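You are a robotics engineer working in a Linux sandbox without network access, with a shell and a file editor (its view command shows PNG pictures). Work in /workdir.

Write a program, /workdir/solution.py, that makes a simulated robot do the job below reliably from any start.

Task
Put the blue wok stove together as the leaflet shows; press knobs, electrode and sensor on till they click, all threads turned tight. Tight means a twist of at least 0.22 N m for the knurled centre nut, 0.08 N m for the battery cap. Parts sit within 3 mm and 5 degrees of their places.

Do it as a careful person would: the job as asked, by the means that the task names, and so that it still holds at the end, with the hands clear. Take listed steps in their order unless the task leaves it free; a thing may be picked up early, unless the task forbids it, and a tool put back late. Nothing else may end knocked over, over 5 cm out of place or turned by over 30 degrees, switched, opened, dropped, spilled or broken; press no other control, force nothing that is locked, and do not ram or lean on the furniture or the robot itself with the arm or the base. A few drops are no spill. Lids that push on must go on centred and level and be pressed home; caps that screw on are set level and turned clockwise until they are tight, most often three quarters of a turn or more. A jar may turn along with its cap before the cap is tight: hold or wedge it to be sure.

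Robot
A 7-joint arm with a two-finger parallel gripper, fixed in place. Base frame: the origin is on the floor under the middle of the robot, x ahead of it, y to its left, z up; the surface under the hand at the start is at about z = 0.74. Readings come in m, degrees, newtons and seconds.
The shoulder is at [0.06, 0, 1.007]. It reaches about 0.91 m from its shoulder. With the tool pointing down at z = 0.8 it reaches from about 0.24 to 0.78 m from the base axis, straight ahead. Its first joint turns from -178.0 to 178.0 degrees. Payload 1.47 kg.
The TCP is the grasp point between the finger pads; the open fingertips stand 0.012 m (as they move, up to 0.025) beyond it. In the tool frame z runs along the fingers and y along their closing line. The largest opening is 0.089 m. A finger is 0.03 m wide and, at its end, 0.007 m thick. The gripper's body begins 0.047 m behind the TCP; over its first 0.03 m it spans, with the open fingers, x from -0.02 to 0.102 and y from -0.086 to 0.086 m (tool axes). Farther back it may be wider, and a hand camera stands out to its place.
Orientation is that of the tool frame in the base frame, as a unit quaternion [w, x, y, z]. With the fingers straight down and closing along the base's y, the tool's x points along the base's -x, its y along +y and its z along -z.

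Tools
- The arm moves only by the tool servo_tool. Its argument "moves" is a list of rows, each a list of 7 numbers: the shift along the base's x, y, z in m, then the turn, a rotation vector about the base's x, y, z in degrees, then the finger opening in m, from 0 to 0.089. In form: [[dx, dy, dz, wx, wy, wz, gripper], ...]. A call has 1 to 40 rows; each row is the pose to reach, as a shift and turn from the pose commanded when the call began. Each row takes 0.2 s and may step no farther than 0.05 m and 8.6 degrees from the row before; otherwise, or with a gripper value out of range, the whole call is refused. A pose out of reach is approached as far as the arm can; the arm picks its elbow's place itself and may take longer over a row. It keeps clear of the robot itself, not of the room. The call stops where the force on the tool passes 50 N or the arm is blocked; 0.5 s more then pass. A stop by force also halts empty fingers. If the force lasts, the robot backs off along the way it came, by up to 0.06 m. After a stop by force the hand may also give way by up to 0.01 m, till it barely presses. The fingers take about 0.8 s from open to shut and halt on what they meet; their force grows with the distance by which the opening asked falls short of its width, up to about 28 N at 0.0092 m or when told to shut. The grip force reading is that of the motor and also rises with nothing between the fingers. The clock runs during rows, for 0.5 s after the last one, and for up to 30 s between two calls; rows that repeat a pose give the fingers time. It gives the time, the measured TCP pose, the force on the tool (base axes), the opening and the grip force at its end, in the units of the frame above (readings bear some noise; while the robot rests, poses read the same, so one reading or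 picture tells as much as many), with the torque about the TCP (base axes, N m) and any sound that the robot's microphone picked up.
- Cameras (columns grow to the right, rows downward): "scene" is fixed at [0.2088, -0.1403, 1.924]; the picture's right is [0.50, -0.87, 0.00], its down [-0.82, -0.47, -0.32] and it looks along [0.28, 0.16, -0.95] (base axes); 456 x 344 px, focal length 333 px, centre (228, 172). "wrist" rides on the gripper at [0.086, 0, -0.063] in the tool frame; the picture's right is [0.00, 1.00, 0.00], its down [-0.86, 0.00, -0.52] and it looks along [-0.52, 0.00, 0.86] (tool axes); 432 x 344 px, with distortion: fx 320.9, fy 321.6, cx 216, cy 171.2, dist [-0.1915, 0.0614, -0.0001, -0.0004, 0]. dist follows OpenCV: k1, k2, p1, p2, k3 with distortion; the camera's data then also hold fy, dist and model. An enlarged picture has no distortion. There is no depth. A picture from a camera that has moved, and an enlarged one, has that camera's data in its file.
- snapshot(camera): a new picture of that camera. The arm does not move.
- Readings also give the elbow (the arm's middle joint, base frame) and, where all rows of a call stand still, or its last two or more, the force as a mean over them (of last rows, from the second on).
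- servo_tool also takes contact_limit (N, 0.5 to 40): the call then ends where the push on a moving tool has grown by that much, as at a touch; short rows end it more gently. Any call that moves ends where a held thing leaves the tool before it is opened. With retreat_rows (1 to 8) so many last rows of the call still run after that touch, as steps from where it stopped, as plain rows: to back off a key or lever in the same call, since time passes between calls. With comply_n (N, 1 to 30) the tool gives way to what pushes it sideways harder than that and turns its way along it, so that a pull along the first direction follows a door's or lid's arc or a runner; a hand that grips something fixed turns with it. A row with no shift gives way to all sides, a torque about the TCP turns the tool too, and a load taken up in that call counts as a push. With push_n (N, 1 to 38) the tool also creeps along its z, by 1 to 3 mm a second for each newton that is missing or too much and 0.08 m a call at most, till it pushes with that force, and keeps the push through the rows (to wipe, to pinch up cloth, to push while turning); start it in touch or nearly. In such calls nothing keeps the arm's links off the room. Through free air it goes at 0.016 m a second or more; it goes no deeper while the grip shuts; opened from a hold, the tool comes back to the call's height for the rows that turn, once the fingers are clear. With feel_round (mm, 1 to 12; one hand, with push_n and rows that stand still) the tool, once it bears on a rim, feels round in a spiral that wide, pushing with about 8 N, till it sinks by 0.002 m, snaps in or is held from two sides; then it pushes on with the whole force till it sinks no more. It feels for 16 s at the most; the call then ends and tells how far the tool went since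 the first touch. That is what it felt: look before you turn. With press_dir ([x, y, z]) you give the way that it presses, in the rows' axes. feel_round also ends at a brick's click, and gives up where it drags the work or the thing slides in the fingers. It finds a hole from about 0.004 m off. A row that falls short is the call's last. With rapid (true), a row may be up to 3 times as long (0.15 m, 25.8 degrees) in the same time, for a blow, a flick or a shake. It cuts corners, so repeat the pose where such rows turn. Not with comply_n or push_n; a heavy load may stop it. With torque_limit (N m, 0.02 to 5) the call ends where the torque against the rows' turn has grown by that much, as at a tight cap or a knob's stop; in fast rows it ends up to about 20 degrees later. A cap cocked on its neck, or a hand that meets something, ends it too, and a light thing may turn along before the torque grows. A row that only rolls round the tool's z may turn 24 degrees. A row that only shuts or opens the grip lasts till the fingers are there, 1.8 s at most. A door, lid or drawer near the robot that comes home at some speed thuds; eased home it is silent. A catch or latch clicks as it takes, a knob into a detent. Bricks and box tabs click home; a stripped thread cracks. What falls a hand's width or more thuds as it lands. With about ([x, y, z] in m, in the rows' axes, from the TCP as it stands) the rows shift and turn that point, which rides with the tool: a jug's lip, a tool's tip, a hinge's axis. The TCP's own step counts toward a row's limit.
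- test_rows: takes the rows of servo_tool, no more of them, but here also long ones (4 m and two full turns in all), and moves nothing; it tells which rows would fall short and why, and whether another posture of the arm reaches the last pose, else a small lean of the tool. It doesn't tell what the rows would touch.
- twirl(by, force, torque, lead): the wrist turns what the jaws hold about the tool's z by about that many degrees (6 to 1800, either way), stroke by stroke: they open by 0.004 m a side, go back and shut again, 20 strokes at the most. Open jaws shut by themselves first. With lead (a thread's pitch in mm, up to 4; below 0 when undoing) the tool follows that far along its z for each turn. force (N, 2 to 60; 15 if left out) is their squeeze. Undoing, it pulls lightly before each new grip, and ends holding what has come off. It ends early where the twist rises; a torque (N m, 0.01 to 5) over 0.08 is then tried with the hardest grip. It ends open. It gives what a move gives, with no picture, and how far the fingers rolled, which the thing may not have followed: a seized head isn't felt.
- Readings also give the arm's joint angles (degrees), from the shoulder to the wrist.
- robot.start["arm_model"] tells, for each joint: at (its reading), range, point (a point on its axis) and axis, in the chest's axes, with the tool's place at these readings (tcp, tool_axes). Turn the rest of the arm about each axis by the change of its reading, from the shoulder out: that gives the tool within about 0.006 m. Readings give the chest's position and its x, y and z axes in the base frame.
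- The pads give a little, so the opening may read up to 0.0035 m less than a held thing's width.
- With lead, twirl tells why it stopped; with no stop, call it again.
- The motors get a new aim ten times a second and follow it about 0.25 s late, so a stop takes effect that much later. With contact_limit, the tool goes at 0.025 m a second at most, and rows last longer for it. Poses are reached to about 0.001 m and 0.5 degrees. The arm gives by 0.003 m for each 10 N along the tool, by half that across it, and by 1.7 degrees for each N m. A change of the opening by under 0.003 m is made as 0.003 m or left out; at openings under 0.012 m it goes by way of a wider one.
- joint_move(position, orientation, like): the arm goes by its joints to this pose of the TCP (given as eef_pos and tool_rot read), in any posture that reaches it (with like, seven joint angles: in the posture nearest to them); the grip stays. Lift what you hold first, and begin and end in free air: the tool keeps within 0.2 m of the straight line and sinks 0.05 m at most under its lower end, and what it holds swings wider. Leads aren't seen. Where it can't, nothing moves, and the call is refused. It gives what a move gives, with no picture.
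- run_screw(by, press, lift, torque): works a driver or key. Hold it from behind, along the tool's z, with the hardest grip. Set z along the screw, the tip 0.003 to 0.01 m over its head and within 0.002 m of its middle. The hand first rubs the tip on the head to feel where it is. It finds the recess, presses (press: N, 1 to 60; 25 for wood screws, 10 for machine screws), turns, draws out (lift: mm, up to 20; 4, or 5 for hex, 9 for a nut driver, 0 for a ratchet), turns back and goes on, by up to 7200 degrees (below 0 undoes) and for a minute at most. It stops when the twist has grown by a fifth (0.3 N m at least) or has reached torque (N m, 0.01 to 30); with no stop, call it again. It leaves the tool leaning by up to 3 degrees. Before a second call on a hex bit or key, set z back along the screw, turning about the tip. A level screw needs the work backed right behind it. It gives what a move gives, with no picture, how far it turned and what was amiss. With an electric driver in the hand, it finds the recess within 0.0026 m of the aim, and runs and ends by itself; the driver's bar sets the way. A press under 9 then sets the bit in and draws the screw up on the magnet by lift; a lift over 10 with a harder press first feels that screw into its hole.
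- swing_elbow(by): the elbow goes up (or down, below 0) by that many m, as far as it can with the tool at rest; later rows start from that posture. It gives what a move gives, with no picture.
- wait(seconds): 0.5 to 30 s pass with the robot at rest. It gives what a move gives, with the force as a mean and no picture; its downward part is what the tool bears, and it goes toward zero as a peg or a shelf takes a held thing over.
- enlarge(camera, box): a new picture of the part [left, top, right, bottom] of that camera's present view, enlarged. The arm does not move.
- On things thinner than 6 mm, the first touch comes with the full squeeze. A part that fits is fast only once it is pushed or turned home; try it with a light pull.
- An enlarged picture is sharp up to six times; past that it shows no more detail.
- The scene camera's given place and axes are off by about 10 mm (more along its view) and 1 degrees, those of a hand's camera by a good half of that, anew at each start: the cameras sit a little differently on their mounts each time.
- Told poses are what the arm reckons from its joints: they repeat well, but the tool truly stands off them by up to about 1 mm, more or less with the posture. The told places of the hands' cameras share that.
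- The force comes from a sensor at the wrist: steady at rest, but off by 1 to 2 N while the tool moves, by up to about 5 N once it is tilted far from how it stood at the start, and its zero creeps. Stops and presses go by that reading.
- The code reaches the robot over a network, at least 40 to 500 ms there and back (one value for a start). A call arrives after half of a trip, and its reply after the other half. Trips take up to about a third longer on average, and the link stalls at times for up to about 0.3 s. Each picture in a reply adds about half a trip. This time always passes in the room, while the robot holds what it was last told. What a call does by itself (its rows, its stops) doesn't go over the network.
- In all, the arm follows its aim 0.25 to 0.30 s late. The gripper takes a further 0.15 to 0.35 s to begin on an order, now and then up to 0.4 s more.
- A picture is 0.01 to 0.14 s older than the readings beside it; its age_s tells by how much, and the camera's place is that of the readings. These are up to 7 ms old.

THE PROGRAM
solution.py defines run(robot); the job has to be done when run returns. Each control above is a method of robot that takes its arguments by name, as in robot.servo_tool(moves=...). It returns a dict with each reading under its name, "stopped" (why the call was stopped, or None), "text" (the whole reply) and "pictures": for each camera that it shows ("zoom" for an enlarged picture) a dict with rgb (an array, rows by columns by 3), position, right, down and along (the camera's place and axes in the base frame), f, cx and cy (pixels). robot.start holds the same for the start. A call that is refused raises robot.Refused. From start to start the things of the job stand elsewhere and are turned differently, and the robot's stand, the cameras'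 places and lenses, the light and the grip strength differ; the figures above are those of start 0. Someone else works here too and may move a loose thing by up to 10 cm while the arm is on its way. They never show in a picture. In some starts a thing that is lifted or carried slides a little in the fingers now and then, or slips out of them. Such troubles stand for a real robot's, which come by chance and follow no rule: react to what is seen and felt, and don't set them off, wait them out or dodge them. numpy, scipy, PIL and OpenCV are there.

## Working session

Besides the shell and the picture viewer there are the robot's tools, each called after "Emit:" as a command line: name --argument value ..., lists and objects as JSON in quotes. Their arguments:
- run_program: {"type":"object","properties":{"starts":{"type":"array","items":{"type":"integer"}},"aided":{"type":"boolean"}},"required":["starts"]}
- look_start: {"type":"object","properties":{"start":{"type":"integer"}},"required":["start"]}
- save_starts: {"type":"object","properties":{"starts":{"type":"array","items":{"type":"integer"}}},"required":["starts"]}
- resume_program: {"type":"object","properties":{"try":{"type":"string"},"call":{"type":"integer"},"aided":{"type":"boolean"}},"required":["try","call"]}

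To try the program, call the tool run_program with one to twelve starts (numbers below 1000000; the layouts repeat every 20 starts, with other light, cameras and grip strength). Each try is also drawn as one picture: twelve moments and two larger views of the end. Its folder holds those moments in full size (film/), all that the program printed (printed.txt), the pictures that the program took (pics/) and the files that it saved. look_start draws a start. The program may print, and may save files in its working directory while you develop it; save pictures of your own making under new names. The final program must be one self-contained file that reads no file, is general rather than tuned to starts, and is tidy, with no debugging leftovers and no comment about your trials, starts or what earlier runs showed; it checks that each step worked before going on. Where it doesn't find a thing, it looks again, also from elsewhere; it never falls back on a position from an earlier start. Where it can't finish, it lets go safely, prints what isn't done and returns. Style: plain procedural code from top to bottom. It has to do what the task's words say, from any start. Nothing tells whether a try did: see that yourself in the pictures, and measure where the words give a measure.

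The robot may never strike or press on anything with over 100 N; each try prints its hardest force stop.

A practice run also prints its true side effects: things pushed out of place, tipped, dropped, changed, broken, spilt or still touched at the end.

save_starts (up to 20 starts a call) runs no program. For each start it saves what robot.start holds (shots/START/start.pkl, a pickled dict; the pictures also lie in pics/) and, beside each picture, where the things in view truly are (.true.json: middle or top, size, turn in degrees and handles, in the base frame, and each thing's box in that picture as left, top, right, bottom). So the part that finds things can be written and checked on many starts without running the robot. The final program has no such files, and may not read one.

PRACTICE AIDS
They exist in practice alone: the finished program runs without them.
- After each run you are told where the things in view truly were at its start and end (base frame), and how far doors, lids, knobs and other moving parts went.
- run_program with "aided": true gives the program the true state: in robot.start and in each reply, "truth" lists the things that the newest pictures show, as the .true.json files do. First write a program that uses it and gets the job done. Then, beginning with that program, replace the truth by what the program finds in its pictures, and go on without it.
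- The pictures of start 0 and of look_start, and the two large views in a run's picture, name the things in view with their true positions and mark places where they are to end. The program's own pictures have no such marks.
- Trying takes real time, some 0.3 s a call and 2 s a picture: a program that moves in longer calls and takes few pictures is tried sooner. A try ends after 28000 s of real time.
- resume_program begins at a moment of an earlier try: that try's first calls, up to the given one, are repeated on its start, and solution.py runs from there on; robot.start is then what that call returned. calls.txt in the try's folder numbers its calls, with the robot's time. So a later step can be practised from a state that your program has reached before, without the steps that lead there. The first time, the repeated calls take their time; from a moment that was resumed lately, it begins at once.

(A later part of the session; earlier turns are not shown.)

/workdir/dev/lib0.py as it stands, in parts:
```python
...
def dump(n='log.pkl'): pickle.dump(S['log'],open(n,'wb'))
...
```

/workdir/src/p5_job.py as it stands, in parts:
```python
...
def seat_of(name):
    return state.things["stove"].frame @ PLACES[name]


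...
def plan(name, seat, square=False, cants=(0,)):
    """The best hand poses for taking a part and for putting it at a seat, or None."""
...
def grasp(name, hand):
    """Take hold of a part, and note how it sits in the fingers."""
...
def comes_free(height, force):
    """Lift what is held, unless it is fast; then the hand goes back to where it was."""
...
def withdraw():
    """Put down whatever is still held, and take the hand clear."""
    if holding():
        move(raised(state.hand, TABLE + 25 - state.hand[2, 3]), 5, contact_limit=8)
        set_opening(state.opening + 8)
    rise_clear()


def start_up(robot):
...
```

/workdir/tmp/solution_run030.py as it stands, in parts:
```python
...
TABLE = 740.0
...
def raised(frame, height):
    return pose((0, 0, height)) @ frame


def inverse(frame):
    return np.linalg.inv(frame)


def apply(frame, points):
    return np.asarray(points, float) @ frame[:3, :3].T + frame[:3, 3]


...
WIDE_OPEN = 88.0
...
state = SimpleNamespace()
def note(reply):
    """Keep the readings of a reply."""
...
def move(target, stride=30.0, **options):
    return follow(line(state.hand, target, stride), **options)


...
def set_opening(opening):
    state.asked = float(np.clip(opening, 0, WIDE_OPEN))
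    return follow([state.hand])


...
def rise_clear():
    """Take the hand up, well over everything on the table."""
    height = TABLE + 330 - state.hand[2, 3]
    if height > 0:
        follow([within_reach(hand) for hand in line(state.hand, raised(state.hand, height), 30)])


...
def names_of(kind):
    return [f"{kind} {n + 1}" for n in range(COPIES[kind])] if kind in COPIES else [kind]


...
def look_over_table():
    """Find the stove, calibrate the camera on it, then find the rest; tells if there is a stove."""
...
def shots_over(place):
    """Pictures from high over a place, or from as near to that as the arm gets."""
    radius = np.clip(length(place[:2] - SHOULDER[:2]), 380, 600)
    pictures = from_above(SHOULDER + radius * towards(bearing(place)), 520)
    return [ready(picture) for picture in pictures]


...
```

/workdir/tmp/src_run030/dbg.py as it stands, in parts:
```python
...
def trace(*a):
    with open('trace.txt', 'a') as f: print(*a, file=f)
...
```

View /workdir/runs/031_start119/film.png

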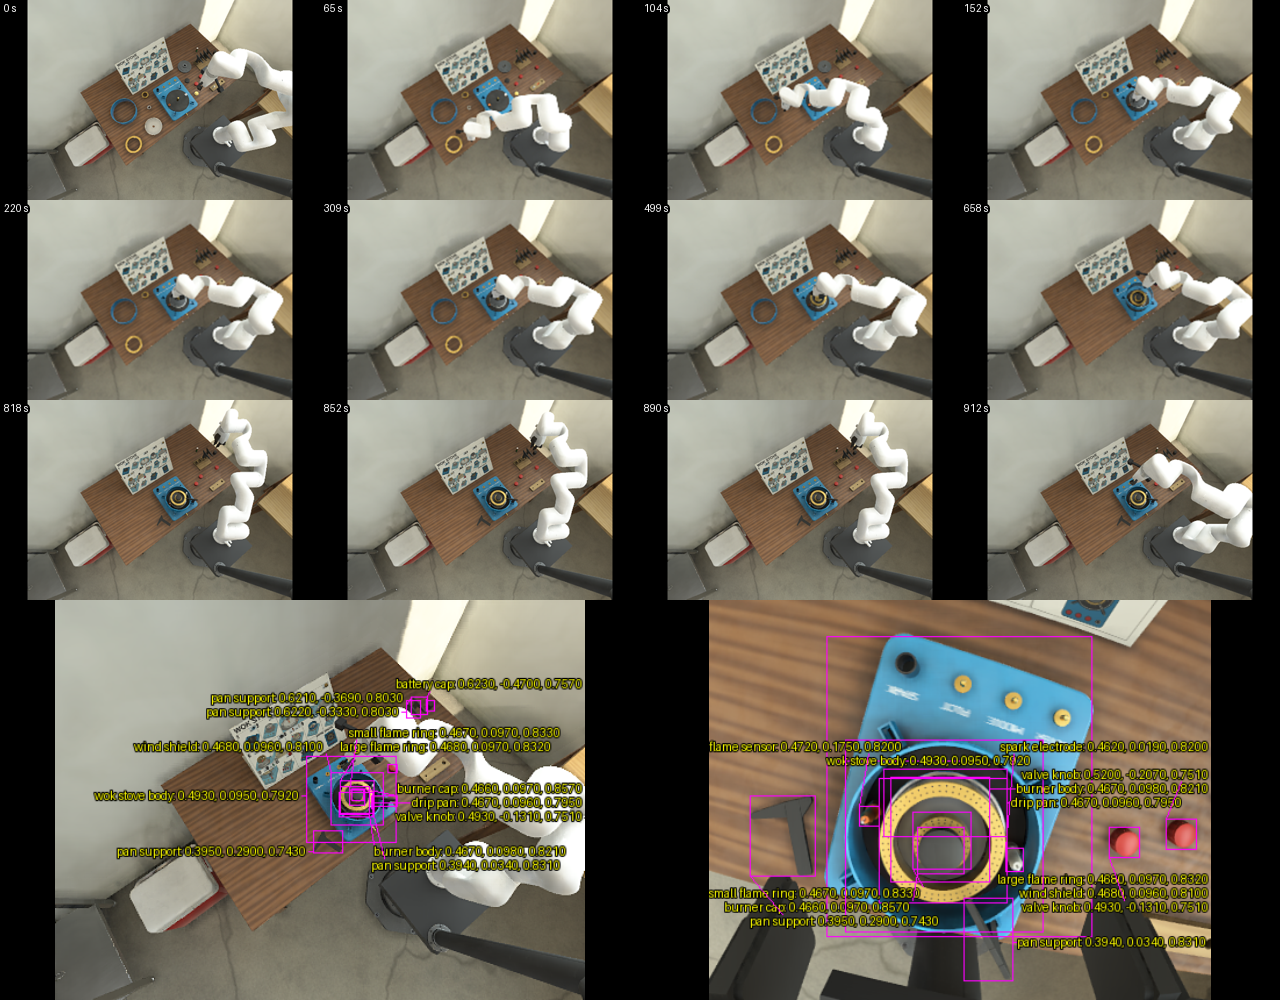

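```bash
cd /workdir && cat tmp/exp5.py; cat dev/build.py; cat dev/off.py; grep -h "  last " runs/031_*/trace.txt | python3 -c "
import sys,re,collections
d=collections.defaultdict(list)
for l in sys.stdin:
    m=re.match(r'\s*last ([a-z ]+?)( \d)? ([\d.]+) \[',l); d[m[1]].append(float(m[3]))
for k,v in d.items(): print(k,len(v),sorted(v)[:6],max(v))"
```

```text
def run(robot):
    import traceback
    def fake(names, rng, dist=65, yaw=12):
        c = state.things[names[0]].frame[:3, 3]
        a = rng.uniform(0, 360)
        change = pose(c + dist * towards(a), rng.uniform(-yaw, yaw)) @ pose(-c)
        for n in names:
            if n in state.things: state.things[n].frame = change @ state.things[n].frame
        trace('FAKED', names[0], round(a))
    try:
        start_up(robot); look_over_table()
        rng = np.random.default_rng(int(abs(state.things['stove'].frame[0, 3]) * 100))
        for name in ['pan', 'collar', 'burner', 'electrode', 'sensor', 'support 1', 'support 2', 'knob 1']:
            trace('==', name, state.reply['clock'])
            if name in ('collar', 'sensor', 'knob 1'): fake(['stove'] + state.fitted, rng)
            if name == 'electrode': fake(['holder', 'electrode', 'sensor'], rng)
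            if name == 'support 1': fake(['rack'] + names_of('support'), rng)
            if not any(fit_part(name) for _ in range(6)): trace('FAILED', name); state.things.pop(name, None); continue
            state.fitted.append(name)
        withdraw()
    except Stop as e: trace('STOP', e)
    except Exception: trace(traceback.format_exc())
    trace('END', state.reply['clock'], 'cpu', round(time.process_time()))
    pickle.dump(_LOG, open('log.pkl', 'wb'))
import sys,glob,re
src=''.join(open(p).read() for p in sorted(glob.glob('/workdir/src/p[0-9]*.py')))
if len(sys.argv)>1 and sys.argv[1]=='final':
    src=''.join(l for l in src.splitlines(True) if '#DBG' not in l)
else:
    src+=open('/workdir/src/dbg.py').read()
    for extra in sys.argv[1:]: src+=open(extra).read()
src=re.sub(r'\n{4,}','\n\n\n',src)
compile(src,'solution.py','exec')
open('/workdir/solution.py','w').write(src); print(len(src.splitlines()),'lines')
"""offline harness"""
import pickle,glob,sys,time,os
def load_src(*parts):
    src=''.join(open('/workdir/src/'+p).read() for p in parts)
    exec(compile(src,'src','exec'),globals())
load_src(*[os.path.basename(p) for p in sorted(glob.glob('/workdir/src/p[0-3]*.py'))])
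np.set_printoptions(precision=2,suppress=True,linewidth=170)
if 'paint_odds' not in globals():
    def paint_odds(soft): return None
NAMES={'wok stove body':'stove','drip pan':'pan','air collar':'collar','burner body':'burner','large flame ring':'large ring','small flame ring':'small ring','burner cap':'burner cap','wind shield':'shield','igniter battery':'battery','pan support':'support','knurled centre nut':'nut','spark electrode':'electrode','flame sensor':'sensor','battery cap':'battery cap','valve knob':'knob'}
def true_pose(t):
    k=NAMES[t['name']]; c=np.array(t['centre'])*1000; z=t['foot_top_z'][0]*1000
    if k=='stove': return pose((*(c+26*towards(t['yaw']+90))[:2],z),t['yaw']+90)
    if k=='support': return pose((*(c+16.6*towards(t['yaw']))[:2],z),t['yaw'])
    return pose((*c[:2],z),0)
def survey_log(s):
    L=pickle.load(open(glob.glob('/workdir/runs/01[01]_start%d/log.pkl'%s)[0],'rb'))
    T={}
    for l in L:
        for t in l['truth'] or []: T[(t['name'],tuple(t['centre']))]=t
    return L,[(NAMES[t['name']],true_pose(t)) for t in T.values() if t['name'] in NAMES]
def log_shot(l,cal=np.eye(4),wood=np.array([4.77,.26,0.])):
    l['pic']['opening']=l['width']*1000; s=new_shot(l['pic'],cal,wood); s.rgb=l['pic']['rgb']; return s
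def draw(shot,things,sc=1,others=(),im=None,col=(255,0,255)):
    if im is None: im=cv2.resize(shot.rgb[:,:,::-1],None,fx=sc,fy=sc,interpolation=cv2.INTER_CUBIC)
    for form,fr in things:
        P,_=seen_edges(shot,form,fr,others)
        for u,v in (project(shot,P)+.5)*sc-.5: cv2.circle(im,(int(round(u*16)),int(round(v*16))),10,col,-1,cv2.LINE_AA,4)
    return im
def mont(ims,cols,out):
    h=max(i.shape[0] for i in ims);w=max(i.shape[1] for i in ims)
    ims=[np.pad(i,((0,h-i.shape[0]),(0,w-i.shape[1]),(0,0))) for i in ims]
    while len(ims)%cols: ims.append(ims[0]*0)
    cv2.imwrite(out,np.vstack([np.hstack(ims[i:i+cols]) for i in range(0,len(ims),cols)]))
def vec(T): return np.r_[T[:3,3],Rotation.from_matrix(T[:3,:3]).as_rotvec(degrees=True)]

def load_log(d):
    d=glob.glob('/workdir/runs/'+d)[0]; L=pickle.load(open(d+'/log.pkl','rb'))
    if os.path.exists(d+'/pictures.pkl'):
        with open(d+'/pictures.pkl','rb') as f: L['pictures']=[pickle.load(f) for _ in L['pictures']]
    return L
def load_job():
    src=''.join(l for p in ('p4_survey.py','p5_job.py') for l in open('/workdir/src/'+p) if '#DBG' not in l)
    exec(compile(src,'job','exec'),globals())
def restore(p):
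    state.things={}
    for k,T in p['things'].items(): remember(k,T)
    z=new_shot(p,p['cal'],p['wood']); z.rgb=p['rgb']; state.hand=z.hand; state.calibration=p['cal']; state.opening=p['opening']; return z
def truth_of(p,name,frame):
    mid=apply(frame,SHAPES[kind_of(name)].middle)
    c=[t for t in p['truth'] or [] if NAMES.get(t['name'])==kind_of(name)]
    if not c: return None,None
    t=min(c,key=lambda t: length(np.array(t['centre'])*1000-mid)); return np.array(t['centre'])*1000,t['tilt']
large ring 12 [0.85, 0.86, 0.87, 0.88, 0.89, 0.89] 0.94
small ring 12 [0.66, 0.69, 0.76, 0.76, 0.76, 0.78] 0.86
burner cap 12 [0.57, 0.58, 0.6, 0.61, 0.64, 0.64] 0.78
electrode 12 [0.37, 0.41, 0.41, 0.44, 0.44, 0.46] 0.56
sensor 12 [0.19, 0.19, 0.21, 0.21, 0.21, 0.21] 0.26
shield 12 [0.76, 0.77, 0.77, 0.78, 0.79, 0.8] 0.84
support 45 [0.35, 0.38, 0.39, 0.41, 0.46, 0.47] 0.6
battery cap 11 [0.41, 0.43, 0.45, 0.5, 0.51, 0.52] 0.6
knob 33 [0.66, 0.66, 0.67, 0.68, 0.69, 0.7] 0.78
```

```bash
cd /workdir && N=10 python3 dev/sum.py 031 | grep -v "last " | cut -c1-420 | head -70
```

```text
# 031_start116 The stove is put together. END 1387.4 cpu 76 MB 308
   nut: PLAN None | PLAN | PLAN
   support 4: side [1.86 2.06 -0.28] 1.2 0.69 TRUE [0.02 1.15 -0.07] tilt 0 z [12, 115]
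   battery cap: PLAN None | PLAN | PLAN
   knob 3: FINAL nut:?
# 031_start117 The stove is put together. END 1402.9 cpu 77 MB 391
   small ring: slide [-0.3, -0.0, 2.6, -0.0, 0.6, 0.0] [0.59, 0.59] T[-1.4, 0.2, -0.3, 1.0]
   burner cap: NOT ARRIVED [-0.22 0.76 1.05 -0.17 -0.44 0.51] [3.9, 17.4, -17.2, 125.3, 7.9, 38.7, -3.3]
   support 3: low[-1.0, 0.0] h3.3
   battery cap: PLAN None | PLAN | slide [-1.5, -0.2, 0.9, -0.6, 1.7, -0.3] [0.61, 0.61] T[-1.5, -0.9, 1.1, 0.0] | PLAN
   knob 3: FINAL battery:? knob 2:[0.1, -55.8, -0.9]/0
# 031_start118 The stove is put together. END 1251.2 cpu 86 MB 304
   burner cap: PLAN None | PLAN | PLAN | slide [-0.5, 0.1, 1.6, 0.2, -0.3, 0.0] [0.64, 0.63] T[-1.1, -0.6, 0.7, 0.0]
   shield: slide [0.2, 0.0, 4.3, -1.0, -0.1, 0.0] [0.64, 0.77] T[-1.0, 0.4, 0.1, 1.0]
   support 3: low[-1.0, 0.0] h34.0 | low[-4.0, 0.0] h34.0 | low[2.0, 0.0] h8.5 | ended [1.68 -1.33 -1.13] 3.8 0.73 TRUE [-1.43 -0.54 0.78] tilt 4 z [37, 145] | PLAN
   knob 3: FINAL nut:? shield:[2.0, 0.3, 0.0]/0 battery:?
# 031_start119 Not done: support 2, support 3, support 4, battery, battery cap, knob 1, knob 2, knob 3 END 911.5 cpu 78 MB 310
   collar: slide [0.1, 0.0, 13.9, -0.0, 0.1, -0.0] [0.03, 0.7] T[0.1, 0.2, -0.1, 0.0]
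   burner cap: stopped: stopped in row 5: the held thing left the tool; the commanded pose is now the measured one [-0.3 0.3 0.1] | INTERRUPTED [57.71 202.93 7.09 -0.15 0.33 21.23] 27.599999999999998 | LOST burner cap [561.62 -90.75 870.6] [(([562., -96., 8.]), 'tilt', 0)] | found burner cap [(([560.65, -95.53, 0.]), 0.52), (([560.65, -95.53, 0.]), 0.52)] | PLAN
   shield: hover [7.19 5.05 0.] 0.01 TRUE [62.38 3.28 0.] tilt 0 z [0, 61] | LOST shield [649.47 481.66 740.] [(([719., 490., 30.]), 'tilt', 0)] | found shield [(([717.79, 490.24, 0.]), 0.8)] | PLAN | NOT ARRIVED [-0.09 -0.29 0.23 -0.1 -0.6 -0.42] [10.6, -10.1, -11.1, 137.8, 6.1, 40.2, -31.2]
   support 1: stove [-0.14 0.11 -0.01] 0.52 1.41
   support 2: low[-1.0, 0.0] h32.3 | low[-4.0, 0.0] h32.1 | low[2.0, 0.0] h6.8 | ended [1.37 -1.77 -1.] 3.2 0.7 TRUE [1.07 -0.66 0.65] tilt 4 z [37, 145] | PLAN | INTERRUPTED [4.81 0.21 0.12 0.39 -3.58 -0.06] 0.0 | LOST support 2 [391.14 183.96 842.13] [(([394., 34., 91.]), 'tilt', 0), (([411., 234., 72.]), 'tilt', 82), (([622., -333., 63.]), 'tilt', 0), (([621., -369., 63.]), 'tilt | found support 2 [635.3 -302.78 -
# 031_start120 The stove is put together. END 1228.1 cpu 74 MB 306
   shield: slide [-0.4, 0.1, -1.7, -0.7, -0.8, -0.0] [0.79, 0.79] T[-1.1, 0.4, -2.2, 1.0]
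   knob 3: slide [-0.1, -0.0, 0.7, 0.2, -3.3, -0.0] [0.49, 0.5] T[-0.8, 112.8, -35.3, 0.0] | FINAL
# 031_start121 The stove is put together. END 1144.9 cpu 74 MB 325
   pan: hover [-5.88 5.95 0.] 0.04 TRUE [65.23 -55.48 0.] tilt 0 z [0, 18] | LOST pan [412.69 240.53 740.] [(([481., 183., 9.]), 'tilt', 0)] | found pan [(([480.39, 184.52, 0.]), 0.9)] | PLAN
   shield: slide [0.7, 0.2, 2.5, -1.0, -0.1, 0.1] [0.81, 0.82] T[1.0, -0.5, -0.6, 1.0]
   support 4: low[-1.0, 0.0] h3.6
   knob 3: FINAL collar:? knob 3:[-0.5, 56.3, -0.9]/0
# 031_start122 The stove is put together. END 1216.7 cpu 74 MB 304
   collar: slide [-0.3, -0.0, 4.4, -0.2, -0.2, -0.0] [0.1, 0.62] T[1.1, 1.3, 0.0, 0.0]
   knob 1: slide [-0.3, -0.1, -3.2, 0.0, 0.1, 0.0] [0.04, 0.39] T[0, 0, 0, 0]
   knob 3: FINAL knob 2:[-41.8, -36.7, -0.9]/0
# 031_start130 The stove is put together. END 1218.0 cpu 72 MB 307
   knob 3: FINAL nut:? small ring:[2.0, 0.5, 0.0]/0 battery:?
# 031_start143 The stove is put together. END 1148.8 cpu 76 MB 320
   battery cap: PLAN None | PLAN | PLAN
   knob 3: FINAL collar:? nut:? knob 3:[1.5, 56.6, -0.9]/0
# 031_start145 The stove is put together. END 1263.9 cpu 75 MB 306
   large ring: hover [3.09 2.57 0.] 0.01 TRUE [66.37 20.13 0.] tilt 0 z [0, 27] | LOST large ring [353.57 485.3 740.] [(([423., 508., 13.]), 'tilt', 0)] | found large ring [(([424.41, 507.42, 0.]), 0.93)] | PLAN
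   shield: slide [0.0, 0.2, -1.8, -0.7, -0.6, 0.0] [0.79, 0.79] T[-1.8, 1.1, -2.0, 1.0]
   battery: hover [-0.55 0.26 0.] 0.25 TRUE [-2.05 0.75 0.25] tilt 0 z [0, 50] | slide [0.3, 0.0, -0.3, -0.2, 0.2, -0.1] [0.22, 0.22] T[-2.3, 0.4, 0.4, 1.0] | ended [-0.54 -0.09 -0.] 0.2 0.32 TRUE [-2.51 0.94 0.25] tilt 0 z [40, 90]
   knob 3: FINAL collar:? nut:? battery:?
# 031_start147 The stove is put together. END 1113.2 cpu 75 MB 302
   small ring: NOT ARRIVED [-0.26 0.36 0.53 0.42 -0.55 0.11] [11.1, 44.7, 11.8, 79.9, -10.1, 57.0, -49.7]
   support 3: NOT ARRIVED [0.15 0.45 -0.58 0.47 0.07 -0.58] [-30.0, -20.1, 43.8, 131.6, 15.8, 64.2, -41.6]
   knob 3: FINAL collar:? knob 2:[-1.4, 55.5, -0.9]/0
# 031_start149 The stove is put together. END 1149.5 cpu 81 MB 303
   battery cap: hover [-4.9 0.25 0.] 0.0 TRUE [-50.29 -35.85 0.] tilt 0 z [0, 34] | LOST battery cap [526.23 -443.4 740.] [(([450., -493., 17.]), 'tilt', 0)] | found battery cap [(([443.56, -498.06, 0.]), 0.49), (([443.56, -498.06, 0.]), 0.49), (([304.27, -182.57, 0.]), 0.37)] | PLAN
   knob 3: FINAL collar:? battery:? knob 1:[1.0, -55.5, -0.9]/0
```

```bash
cd /workdir && cat > tmp/exp6.py <<'E'

def run(robot):
    import traceback
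    try:
        start_up(robot); look_over_table()
        rng = np.random.default_rng(int(abs(state.things['stove'].frame[0, 3]) * 100))
        for name in names_of('support'):
            trace('==', name, state.reply['clock'])
            hands = plan(name, seat_of(name))
            if not hands or not grasp(name, hands[0]): trace('no grasp'); continue
            comes_free(35, 15)
            h = rng.choice([35, 50, 70, 95])
            move(raised(state.hand, h - 35), 20)
            set_opening(22); note(robot.wait(seconds=2))
            origin = state.taken_from
            del state.things[name]
            state.asked = WIDE_OPEN; rise_clear()
            shots = shots_over(origin[:3, 3])
            r = robot.snapshot(camera='wrist')
            trace('DROP', name, h, [(np.round(apply(inverse(origin), np.array(t['centre']) * 1000) + [0, 0, 12]).tolist(), t['tilt'], [round(z * 1000 - TABLE) for z in t['foot_top_z']]) for t in r['truth'] if t['name'] == 'pan support'])
        withdraw()
    except Stop as e: trace('STOP', e)
    except Exception: trace(traceback.format_exc())
    trace('END', state.reply['clock'], 'cpu', round(time.process_time()))
    pickle.dump(_LOG, open('log.pkl', 'wb'))
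E
python3 dev/build.py tmp/exp6.py
```

```text
2077 lines
```

Emit:
run_program --starts '[0,1,2,3,4,5,6,7]' --aided true

```text
start 0: the program ran to its end; ended at 221 s after 123 calls; force stops 0; side effects: none; picture: runs/032_start0/film.png
truly, at the start (base frame, m): wok stove body middle [0.534, 0.03, 0.792], turned -90.0 degrees; drip pan middle [0.425, 0.277, 0.749], turned -9.0 degrees; air collar middle [0.546, 0.216, 0.749], turned -117.0 degrees; burner body middle [0.652, -0.185, 0.754], turned -91.0 degrees; large flame ring middle [0.417, 0.441, 0.753], turned 102.0 degrees; small flame ring middle [0.668, 0.218, 0.75], turned -83.0 degrees; burner cap middle [0.45, -0.138, 0.748], turned 16.0 degrees; wind shield middle [0.689, 0.395, 0.77], turned 23.0 degrees; igniter battery middle [0.553, -0.138, 0.765], turned -33.0 degrees; pan support middle [0.644, -0.34, 0.803], turned -15.0 degrees; pan support middle [0.635, -0.375, 0.803], turned -15.0 degrees; pan support middle [0.625, -0.409, 0.803], turned -15.0 degrees; pan support middle [0.616, -0.444, 0.803], turned -15.0 degrees; knurled centre nut middle [0.543, -0.247, 0.75], turned -177.0 degrees; battery cap middle [0.523, -0.339, 0.757], turned 107.0 degrees; valve knob middle [0.346, -0.223, 0.751], turned 158.0 degrees
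truly, at the end (base frame, m): wok stove body middle [0.534, 0.03, 0.792], turned -90.0 degrees; drip pan middle [0.425, 0.277, 0.749], turned -9.0 degrees; air collar middle [0.546, 0.216, 0.749], turned -117.0 degrees; burner body middle [0.652, -0.185, 0.754], turned -91.0 degrees; large flame ring middle [0.417, 0.441, 0.753], turned 102.0 degrees; small flame ring middle [0.668, 0.218, 0.75], turned -83.0 degrees; burner cap middle [0.45, -0.138, 0.748], turned 16.0 degrees; wind shield middle [0.689, 0.395, 0.77], turned 23.0 degrees; igniter battery middle [0.553, -0.138, 0.765], turned -33.0 degrees; pan support middle [0.644, -0.34, 0.803], turned -15.0 degrees; pan support middle [0.635, -0.374, 0.803], turned -15.0 degrees; pan support middle [0.622, -0.409, 0.803], turned -15.0 degrees; pan support middle [0.615, -0.444, 0.803], turned -15.0 degrees; knurled centre nut middle [0.543, -0.247, 0.75], turned -177.0 degrees; spark electrode middle [0.45, -0.269, 0.776], turned -86.0 degrees; flame sensor middle [0.454, -0.319, 0.776], turned -86.0 degrees

start 1: the program ran to its end; ended at 227 s after 123 calls; force stops 0; side effects: none; picture: runs/032_start1/film.png
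truly, at the start (base frame, m): wok stove body middle [0.502, -0.011, 0.792], turned -89.0 degrees; drip pan middle [0.414, 0.239, 0.749], turned -100.0 degrees; air collar middle [0.583, 0.144, 0.749], turned -2.0 degrees; burner body middle [0.563, -0.237, 0.754], turned -75.0 degrees; large flame ring middle [0.416, 0.408, 0.753], turned -91.0 degrees; small flame ring middle [0.71, 0.167, 0.75], turned -104.0 degrees; burner cap middle [0.567, -0.475, 0.748], turned -67.0 degrees; wind shield middle [0.617, 0.33, 0.77], turned -90.0 degrees; igniter battery middle [0.586, -0.39, 0.765], turned 166.0 degrees; pan support middle [0.759, -0.366, 0.803], turned -28.0 degrees; pan support middle [0.742, -0.398, 0.803], turned -28.0 degrees; pan support middle [0.725, -0.43, 0.803], turned -28.0 degrees; pan support middle [0.708, -0.462, 0.803], turned -28.0 degrees; knurled centre nut middle [0.355, -0.34, 0.75], turned -165.0 degrees; spark electrode middle [0.419, -0.323, 0.776], turned -77.0 degrees; battery cap middle [0.538, -0.345, 0.757], turned -7.0 degrees
truly, at the end (base frame, m): wok stove body middle [0.502, -0.011, 0.792], turned -89.0 degrees; drip pan middle [0.414, 0.239, 0.749], turned -100.0 degrees; air collar middle [0.583, 0.144, 0.749], turned -2.0 degrees; burner body middle [0.563, -0.237, 0.754], turned -75.0 degrees; large flame ring middle [0.416, 0.408, 0.753], turned -91.0 degrees; small flame ring middle [0.71, 0.167, 0.75], turned -104.0 degrees; burner cap middle [0.567, -0.475, 0.748], turned -67.0 degrees; wind shield middle [0.617, 0.33, 0.77], turned -90.0 degrees; igniter battery middle [0.586, -0.39, 0.765], turned 166.0 degrees; pan support middle [0.76, -0.364, 0.804], turned -28.0 degrees; pan support middle [0.738,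 -0.397, 0.802], turned -28.0 degrees; pan support middle [0.726, -0.429, 0.803], turned -28.0 degrees; pan support middle [0.708, -0.461, 0.803], turned -28.0 degrees; knurled centre nut middle [0.355, -0.34, 0.75], turned -165.0 degrees; spark electrode middle [0.419, -0.323, 0.776], turned -77.0 degrees; flame sensor middle [0.431, -0.372, 0.776], turned -77.0 degrees

start 2: the program ran to its end; ended at 170 s after 120 calls; force stops 0; side effects: none; picture: runs/032_start2/film.png
truly, at the start (base frame, m): wok stove body middle [0.45, -0.35, 0.792], turned -139.0 degrees; drip pan middle [0.512, -0.09, 0.749], turned -141.0 degrees; air collar middle [0.649, -0.3, 0.749], turned 51.0 degrees; burner body middle [0.347, -0.573, 0.754], turned -136.0 degrees; large flame ring middle [0.688, 0.072, 0.753], turned 36.0 degrees; small flame ring middle [0.593, -0.227, 0.75], turned -141.0 degrees; burner cap middle [0.128, -0.535, 0.748], turned 72.0 degrees; wind shield middle [0.757, -0.146, 0.77], turned 54.0 degrees; pan support middle [0.319, -0.68, 0.803], turned -45.0 degrees; pan support middle [0.294, -0.705, 0.803], turned -45.0 degrees; pan support middle [0.268, -0.731, 0.803], turned -45.0 degrees; pan support middle [0.242, -0.756, 0.803], turned -45.0 degrees; knurled centre nut middle [0.034, -0.578, 0.75], turned 23.0 degrees; battery cap middle [0.154, -0.665, 0.757], turned -58.0 degrees; valve knob middle [0.066, -0.438, 0.751], turned -68.0 degrees; valve knob middle [0.361, -0.103, 0.751], turned 167.0 degrees
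truly, at the end (base frame, m): wok stove body middle [0.45, -0.35, 0.792], turned -139.0 degrees; drip pan middle [0.512, -0.09, 0.749], turned -141.0 degrees; air collar middle [0.649, -0.3, 0.749], turned 51.0 degrees; burner body middle [0.347, -0.573, 0.754], turned -136.0 degrees; large flame ring middle [0.688, 0.072, 0.753], turned 36.0 degrees; small flame ring middle [0.593, -0.227, 0.75], turned -141.0 degrees; burner cap middle [0.128, -0.535, 0.748], turned 72.0 degrees; wind shield middle [0.757, -0.146, 0.77], turned 54.0 degrees; igniter battery middle [0.115, -0.644, 0.765], turned -47.0 degrees; pan support middle [0.32, -0.68, 0.803], turned -46.0 degrees; pan support middle [0.293, -0.705, 0.803], turned -45.0 degrees; pan support middle [0.269, -0.73, 0.803], turned -46.0 degrees; pan support middle [0.242, -0.756, 0.803], turned -45.0 degrees; knurled centre nut middle [0.034, -0.578, 0.75], turned 23.0 degrees; spark electrode middle [0.214, -0.385, 0.776], turned -134.0 degrees; flame sensor middle [0.18, -0.421, 0.776], turned -134.0 degrees

start 3: the program ran to its end; ended at 209 s after 123 calls; force stops 0; side effects: none; picture: runs/032_start3/film.png
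truly, at the start (base frame, m): wok stove body middle [0.524, 0.022, 0.792], turned -91.0 degrees; drip pan middle [0.426, 0.228, 0.749], turned -90.0 degrees; air collar middle [0.536, 0.182, 0.749], turned -29.0 degrees; burner body middle [0.602, -0.19, 0.754], turned -79.0 degrees; large flame ring middle [0.399, 0.415, 0.753], turned 73.0 degrees; small flame ring middle [0.745, 0.196, 0.75], turned -65.0 degrees; burner cap middle [0.793, -0.224, 0.748], turned 2.0 degrees; wind shield middle [0.635, 0.384, 0.77], turned 161.0 degrees; igniter battery middle [0.743, -0.274, 0.765], turned -174.0 degrees; pan support middle [0.618, -0.294, 0.803], turned -2.0 degrees; pan support middle [0.617, -0.33, 0.803], turned -2.0 degrees; pan support middle [0.616, -0.366, 0.803], turned -2.0 degrees; pan support middle [0.614, -0.402, 0.803], turned -2.0 degrees; knurled centre nut middle [0.367, -0.155, 0.75], turned 8.0 degrees; battery cap middle [0.554, -0.524, 0.757], turned 15.0 degrees; valve knob middle [0.376, -0.215, 0.751], turned -8.0 degrees
truly, at the end (base frame, m): wok stove body middle [0.524, 0.022, 0.792], turned -91.0 degrees; drip pan middle [0.426, 0.228, 0.749], turned -90.0 degrees; air collar middle [0.536, 0.182, 0.749], turned -29.0 degrees; burner body middle [0.602, -0.19, 0.754], turned -79.0 degrees; large flame ring middle [0.399, 0.415, 0.753], turned 73.0 degrees; small flame ring middle [0.745, 0.196, 0.75], turned -65.0 degrees; burner cap middle [0.793, -0.224, 0.748], turned 2.0 degrees; wind shield middle [0.635, 0.384, 0.77], turned 161.0 degrees; igniter battery middle [0.743, -0.274, 0.765], turned -174.0 degrees; pan support middle [0.615, -0.294, 0.803], turned -1.0 degrees; pan support middle [0.617, -0.329, 0.803],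 turned -2.0 degrees; pan support middle [0.611, -0.366, 0.802], turned -2.0 degrees; pan support middle [0.615, -0.398, 0.804], turned -2.0 degrees; knurled centre nut middle [0.367, -0.155, 0.75], turned 8.0 degrees; spark electrode middle [0.488, -0.28, 0.776], turned -99.0 degrees; flame sensor middle [0.48, -0.33, 0.776], turned -99.0 degrees

start 4: the program ran to its end; ended at 174 s after 123 calls; force stops 0; side effects: none; picture: runs/032_start4/film.png
truly, at the start (base frame, m): wok stove body middle [0.401, -0.296, 0.792], turned -133.0 degrees; drip pan middle [0.466, -0.056, 0.749], turned 129.0 degrees; air collar middle [0.563, -0.211, 0.749], turned 122.0 degrees; burner body middle [0.266, -0.464, 0.754], turned 138.0 degrees; large flame ring middle [0.655, 0.13, 0.753], turned -60.0 degrees; small flame ring middle [0.643, -0.094, 0.75], turned 38.0 degrees; burner cap middle [0.36, -0.541, 0.748], turned 32.0 degrees; wind shield middle [0.835, -0.169, 0.77], turned -48.0 degrees; igniter battery middle [0.331, -0.689, 0.765], turned 9.0 degrees; pan support middle [0.219, -0.564, 0.803], turned -47.0 degrees; pan support middle [0.193, -0.589, 0.803], turned -47.0 degrees; pan support middle [0.166, -0.613, 0.803], turned -47.0 degrees; pan support middle [0.14, -0.638, 0.803], turned -47.0 degrees; knurled centre nut middle [0.084, -0.552, 0.75], turned 108.0 degrees; battery cap middle [0.227, -0.36, 0.757], turned 9.0 degrees; valve knob middle [0.327, -0.075, 0.751], turned 39.0 degrees
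truly, at the end (base frame, m): wok stove body middle [0.401, -0.296, 0.792], turned -133.0 degrees; drip pan middle [0.466, -0.056, 0.749], turned 129.0 degrees; air collar middle [0.563, -0.211, 0.749], turned 122.0 degrees; burner body middle [0.266, -0.464, 0.754], turned 138.0 degrees; large flame ring middle [0.655, 0.13, 0.753], turned -60.0 degrees; small flame ring middle [0.643, -0.094, 0.75], turned 38.0 degrees; burner cap middle [0.36, -0.541, 0.748], turned 32.0 degrees; wind shield middle [0.835, -0.169, 0.77], turned -48.0 degrees; igniter battery middle [0.331, -0.689, 0.765], turned 9.0 degrees; pan support middle [0.22, -0.562, 0.803], turned -47.0 degrees; pan support middle [0.194, -0.588, 0.803], turned -47.0 degrees; pan support middle [0.168, -0.613, 0.803], turned -46.0 degrees; pan support middle [0.142, -0.637, 0.803], turned -47.0 degrees; knurled centre nut middle [0.084, -0.552, 0.75], turned 108.0 degrees; spark electrode middle [0.136, -0.306, 0.776], turned -123.0 degrees; flame sensor middle [0.109, -0.348, 0.776], turned -123.0 degrees

start 5: the program ran to its end; ended at 226 s after 123 calls; force stops 0; side effects: none; picture: runs/032_start5/film.png
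truly, at the start (base frame, m): wok stove body middle [0.484, 0.03, 0.792], turned -90.0 degrees; drip pan middle [0.363, 0.255, 0.749], turned -87.0 degrees; air collar middle [0.492, 0.243, 0.749], turned 53.0 degrees; burner body middle [0.564, -0.192, 0.754], turned -166.0 degrees; large flame ring middle [0.352, 0.486, 0.753], turned 96.0 degrees; small flame ring middle [0.558, 0.259, 0.75], turned 92.0 degrees; burner cap middle [0.44, -0.153, 0.748], turned -173.0 degrees; wind shield middle [0.601, 0.478, 0.77], turned 120.0 degrees; igniter battery middle [0.773, -0.303, 0.765], turned 152.0 degrees; pan support middle [0.546, -0.355, 0.803], turned -8.0 degrees; pan support middle [0.541, -0.391, 0.803], turned -8.0 degrees; pan support middle [0.536, -0.426, 0.803], turned -8.0 degrees; pan support middle [0.531, -0.462, 0.803], turned -8.0 degrees; knurled centre nut middle [0.407, -0.422, 0.75], turned 28.0 degrees; spark electrode middle [0.4, -0.265, 0.776], turned -90.0 degrees; flame sensor middle [0.4, -0.315, 0.776], turned -90.0 degrees
truly, at the end (base frame, m): wok stove body middle [0.484, 0.03, 0.792], turned -90.0 degrees; drip pan middle [0.363, 0.255, 0.749], turned -87.0 degrees; air collar middle [0.492, 0.243, 0.749], turned 53.0 degrees; burner body middle [0.564, -0.192, 0.754], turned -166.0 degrees; large flame ring middle [0.352, 0.486, 0.753], turned 96.0 degrees; small flame ring middle [0.558, 0.259, 0.75], turned 92.0 degrees; burner cap middle [0.44, -0.153, 0.748], turned -173.0 degrees; wind shield middle [0.601, 0.478, 0.77], turned 120.0 degrees; igniter battery middle [0.773, -0.303, 0.765], turned 152.0 degrees; pan support middle [0.546, -0.356, 0.803], turned -8.0 degrees; pan support middle [0.541, -0.391, 0.803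], turned -7.0 degrees; pan support middle [0.536, -0.427, 0.803], turned -7.0 degrees; pan support middle [0.532, -0.462, 0.803], turned -8.0 degrees; knurled centre nut middle [0.407, -0.422, 0.75], turned 28.0 degrees; spark electrode middle [0.4, -0.265, 0.776], turned -90.0 degrees; flame sensor middle [0.4, -0.315, 0.776], turned -90.0 degrees

start 6: the program ran to its end; ended at 276 s after 168 calls; force stops 0; side effects: none; picture: runs/032_start6/film.png
truly, at the start (base frame, m): wok stove body middle [0.465, -0.284, 0.792], turned -141.0 degrees; drip pan middle [0.521, 0.002, 0.749], turned -132.0 degrees; air collar middle [0.61, -0.078, 0.749], turned -127.0 degrees; burner body middle [0.317, -0.482, 0.754], turned -145.0 degrees; large flame ring middle [0.681, 0.116, 0.753], turned -153.0 degrees; small flame ring middle [0.633, -0.174, 0.75], turned -101.0 degrees; burner cap middle [0.284, -0.154, 0.748], turned -130.0 degrees; wind shield middle [0.819, -0.096, 0.77], turned -114.0 degrees; igniter battery middle [0.285, -0.342, 0.765], turned 122.0 degrees; pan support middle [0.284, -0.612, 0.803], turned -60.0 degrees; pan support middle [0.253, -0.63, 0.803], turned -60.0 degrees; pan support middle [0.222, -0.648, 0.803], turned -60.0 degrees; pan support middle [0.191, -0.666, 0.803], turned -60.0 degrees; knurled centre nut middle [0.227, -0.21, 0.75], turned -130.0 degrees; battery cap middle [0.017, -0.406, 0.757], turned -175.0 degrees; valve knob middle [0.186, -0.529, 0.751], turned 107.0 degrees
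truly, at the end (base frame, m): wok stove body middle [0.465, -0.284, 0.792], turned -141.0 degrees; drip pan middle [0.521, 0.002, 0.749], turned -132.0 degrees; air collar middle [0.61, -0.078, 0.749], turned -127.0 degrees; burner body middle [0.317, -0.482, 0.754], turned -145.0 degrees; large flame ring middle [0.681, 0.116, 0.753], turned -153.0 degrees; small flame ring middle [0.633, -0.174, 0.75], turned -101.0 degrees; burner cap middle [0.284, -0.154, 0.748], turned -130.0 degrees; wind shield middle [0.819, -0.096, 0.77], turned -114.0 degrees; igniter battery middle [0.285, -0.342, 0.765], turned 122.0 degrees; pan support middle [0.285, -0.608, 0.803], turned -60.0 degrees; pan support middle [0.255, -0.629, 0.803], turned -59.0 degrees; pan support middle [0.222, -0.644, 0.803], turned -60.0 degrees; pan support middle [0.192, -0.666, 0.803], turned -59.0 degrees; knurled centre nut middle [0.227, -0.21, 0.75], turned -130.0 degrees; spark electrode middle [0.167, -0.399, 0.776], turned -141.0 degrees; flame sensor middle [0.129, -0.431, 0.776], turned -141.0 degrees

start 7: the program ran to its end; ended at 169 s after 123 calls; force stops 0; side effects: none; picture: runs/032_start7/film.png
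truly, at the start (base frame, m): wok stove body middle [0.455, 0.032, 0.792], turned -89.0 degrees; drip pan middle [0.344, 0.257, 0.749], turned -102.0 degrees; air collar middle [0.52, 0.2, 0.749], turned 27.0 degrees; burner body middle [0.552, -0.195, 0.754], turned -78.0 degrees; large flame ring middle [0.357, 0.502, 0.753], turned -164.0 degrees; small flame ring middle [0.664, 0.215, 0.75], turned 6.0 degrees; wind shield middle [0.557, 0.417, 0.77], turned -96.0 degrees; igniter battery middle [0.712, -0.352, 0.765], turned -124.0 degrees; pan support middle [0.555, -0.35, 0.803], turned 18.0 degrees; pan support middle [0.566, -0.384, 0.803], turned 18.0 degrees; pan support middle [0.577, -0.418, 0.803], turned 18.0 degrees; pan support middle [0.589, -0.453, 0.803], turned 18.0 degrees; spark electrode middle [0.421, -0.219, 0.776], turned -94.0 degrees; flame sensor middle [0.417, -0.269, 0.776], turned -94.0 degrees; valve knob middle [0.355, -0.141, 0.751], turned 37.0 degrees; valve knob middle [0.43, -0.156, 0.751], turned -70.0 degrees
truly, at the end (base frame, m): wok stove body middle [0.455, 0.032, 0.792], turned -89.0 degrees; drip pan middle [0.344, 0.257, 0.749], turned -102.0 degrees; air collar middle [0.52, 0.2, 0.749], turned 27.0 degrees; burner body middle [0.552, -0.195, 0.754], turned -78.0 degrees; large flame ring middle [0.357, 0.502, 0.753], turned -164.0 degrees; small flame ring middle [0.664, 0.215, 0.75], turned 6.0 degrees; burner cap middle [0.446, -0.413, 0.748], turned -136.0 degrees; wind shield middle [0.557, 0.417, 0.77], turned -96.0 degrees; igniter battery middle [0.712, -0.352, 0.765], turned -124.0 degrees; pan support middle [0.554, -0.349, 0.803], turned 19.0 degrees; pan support middle [0.565, -0.38, 0.804],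 turned 18.0 degrees; pan support middle [0.577, -0.416, 0.803], turned 18.0 degrees; pan support middle [0.589, -0.451, 0.803], turned 18.0 degrees; knurled centre nut middle [0.377, -0.435, 0.75], turned 126.0 degrees; spark electrode middle [0.421, -0.219, 0.776], turned -94.0 degrees; flame sensor middle [0.417, -0.269, 0.776], turned -94.0 degrees
```

```bash
cd /workdir && grep -n "SLENDER\|on_its_side\|def find_supports" src/*.py && sed -n '/^def on_its_side/,/^def find_probes/p' src/p4_survey.py && sed -n '/^def stand_up/,/^# Fitting/p' src/p5_job.py && sed -n '/^def locate/,/^def find_stove_again/p' src/p4_survey.py && sed -n '/^def fit_part/,/^def assemble/p' src/p5_job.py; cat tmp/exp4.py | head -60
```

```text
src/p1_shapes.py:221:SLENDER = ["electrode", "sensor", "battery", "battery cap"]
src/p1_shapes.py:222:SHAPES.update({f"lying {name}": with_faint_rims(SHAPES[name]) for name in SLENDER})
src/p4_survey.py:27:    kind = f"lying {name}" if name in SLENDER and has_toppled(frame) else kind_of(name)
src/p4_survey.py:164:def on_its_side(name):
src/p4_survey.py:175:    for guess in likely_poses(form, on_its_side(name), ALL_ROUND, shots, 4, SHOULDER, 850):
src/p4_survey.py:187:def find_supports(shots, names):
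src/p4_survey.py:323:            if name in SLENDER:
src/p5_job.py:480:        laid = [pose((*spot[:2, 3], 0), bearing(spot[:3, 3]) + 180) @ on_its_side(name)
def on_its_side(name):
    """The pose of a round part that lies on the table with its top towards x."""
    return pose((0, 0, TABLE + SHAPES[name].radius), axes=turn([0, 90, 0]))


def find_toppled(name, shots):
    """See whether pictures show a slender part on its side better than standing."""
    form, best = SHAPES[f"lying {name}"], FOUND
    if name in state.things:
        thing = state.things[name]
        best = agreement(thing.form, thing.frame, shots, neighbours(name, thing.frame))[0]
    for guess in likely_poses(form, on_its_side(name), ALL_ROUND, shots, 4, SHOULDER, 850):
        if unoccupied(name, guess):
            shot = look(apply(guess, form.hull), 10)
            others = neighbours(name, guess)
            frame, score = settle(form, guess, [shot], others, 10, 1, range(0, 360, 5))
            keep(shot, name + ' toppled', [(form, frame)])  #DBG
            trace('  toppled?', name, apply(frame, form.middle)[:2], round(heading(frame[:3, 2])), round(score, 2), round(best, 2))  #DBG
            if score > best and unoccupied(name, frame):
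                best = score
                remember(name, frame)


def find_supports(shots, names):
    """Find which way round the rack stands, and the supports that are in it."""
    rack, form = state.things["rack"], SHAPES["support"]
    known = [thing.frame for thing in state.things.values() if thing.form is form]
    ways = []
    for frame in (rack.frame, rack.frame @ pose((-44, 0, 0), 180)):
        found = []
        for place in RACK_PLACES:
            others = [(rack.form, frame)]
            others += [(form, frame @ other) for other in RACK_PLACES if other is not place]
            if all(length((frame @ place - other)[:2, 3]) > 15 for other in known):
                found.append(settle(form, frame @ place, shots, others, 4, 1.3, (-1.5, 1.5)))
        ways.append((frame, sorted(found, key=lambda item: -item[1])[:len(names)]))
    rack.frame, found = max(ways, key=lambda way: sum(score for _, score in way[1]))
    found.sort(key=lambda item: length(item[0][:2, 3] - SHOULDER[:2]))
    for name, (frame, score) in zip(names, found):
        trace('  found', name, vec(frame)[[0, 1, 5]], round(score, 2))  #DBG
        if score > 0.25:
            remember(name, frame)


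def find_probes(shots, names):
def stand_up(name):
    """Stand a toppled part up, with the hand leaning in over its top from the robot's side.

    A part that does not lie right for this is first laid down so that it does.
    """
    frame, spots, cloud = state.things[name].frame, free_spots(name), cloud_without(name)

    def cost(*hands):
        return sum(awkwardness(hand, pick_opening(spec_of(name)), 45, cloud) for hand in hands)

    def best_way(picks, seats):
        ways = [(seat, pick, seat @ inverse(frame) @ pick) for pick in picks for seat in seats]
        way = min(ways, key=lambda way: cost(*way[1:]))
        return way if np.isfinite(cost(*way[1:])) else None

    way = None
    if abs(wrap(heading(frame[:3, 2]) - bearing(frame[:3, 3]))) > 150:
        upright = raised(seat_of(name), spec_of(name).give) if name in SOCKETS else spots[0]
        way = best_way([hand_on_table(name, frame, 0, lean) for lean in (45, 51, 57)],
                       [upright @ pose(yaw=yaw) for yaw in range(0, 360, 10)])
    if way is None:
        laid = [pose((*spot[:2, 3], 0), bearing(spot[:3, 3]) + 180) @ on_its_side(name)
                for spot in spots]
        way = best_way([hand_on_table(name, frame, side, lean)
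                        for side in (0, 180) for lean in (0, 15, -15, 30)],
                       [min(laid, key=lambda seat: cost(hand_on_table(name, seat, 0, 51)))])
    trace('  STAND UP', way and (round(tilt(way[0])), way[0][:2, 3], round(180 - tilt(way[1])), round(cost(*way[1:]), 1)), round(wrap(heading(frame[:3, 2]) - bearing(frame[:3, 3]))))  #DBG
    if way:
        transfer(name, *way)


# ---------------------------------------------------------------------------------------------
# Fitting and fastening
def locate(name):
    """See to it that a part's place is known: look where it was last, then everywhere."""
    if name in state.things:
        return True
    state.asked = WIDE_OPEN
    rise_clear()
    places = [] if state.last_seen is None else [state.last_seen]
    places += [SHOULDER + radius * towards(state.middle + angle)
               for turns, radius in SURVEYS[:2] for angle in turns]
    for place in places:
        shots = shots_over(place)
        if shots:
            forget_what_has_moved(shots)
            find_things(shots)
            if name in SLENDER:
                find_toppled(name, shots)
        if name in state.things:
            return True
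    raise Stop(name)  #DBG
    return False


def find_stove_again():
def fit_part(name):
    """One attempt at taking a part, putting it on the stove and fastening it there."""
    if (state.stove_in_doubt and not find_stove_again()) or not locate(name):
        return False
    if has_toppled(state.things[name].frame):
        stand_up(name)
        return False
    hands = plan(name, seat_of(name), square=name in TIGHT)
    if hands is None:
        bring_nearer(name)
        return False
    if not grasp(name, hands[0]):
        return False
    if comes_free(35, 15):
        placed = still_held(name) and put_on_stove(name, hands[1])
    else:
        placed = length((state.taken_from - seat_of(name))[:2, 3]) < 4
    if placed and fasten(name):
        return True
    if holding() and grip_unchanged() and not comes_free(35, 15):
        let_go(name)
    elif name in state.things and state.asked == 0 and still_held(name):
        set_down(name, state.taken_from, hands[0])
    return False


def assemble():

def run(robot):
    import traceback
    try:
        start_up(robot); look_over_table()
        rng = np.random.default_rng(int(abs(state.things['stove'].frame[0, 3]) * 100))
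        for name in ['battery', 'sensor', 'electrode']:
            trace('==', name, state.reply['clock'])
            spot = free_spots(name)[0]
            hands = plan(name, spot, cants=(0, 3, -3, 5, -5))
            if hands and grasp(name, hands[0]) and comes_free(35, 15) and still_held(name):
                if name == 'battery':
                    move(raised(state.hand, 30)); 
                else:
                    yaw = bearing(spot[:3, 3]) + 180 + rng.uniform(-100, 100)
                    travel(pose(spot[:3, 3] + [0, 0, 110], axes=hand_axes(yaw, 0)), name)
                    move(pose(spot[:3, 3] + [0, 0, 55], axes=hand_axes(yaw, 58)), 10)
                state.things[name].frame = state.hand @ state.in_hand
                set_opening(60); note(robot.wait(seconds=2)); lose_sight_of(name)
            if not any(fit_part(name) for _ in range(6)): trace('FAILED', name); state.things.pop(name, None); continue
            state.fitted.append(name)
        withdraw()
    except Stop as e: trace('STOP', e)
    except Exception: trace(traceback.format_exc())
    trace('END', state.reply['clock'], 'cpu', round(time.process_time()))
    pickle.dump(_LOG, open('log.pkl', 'wb'))
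```

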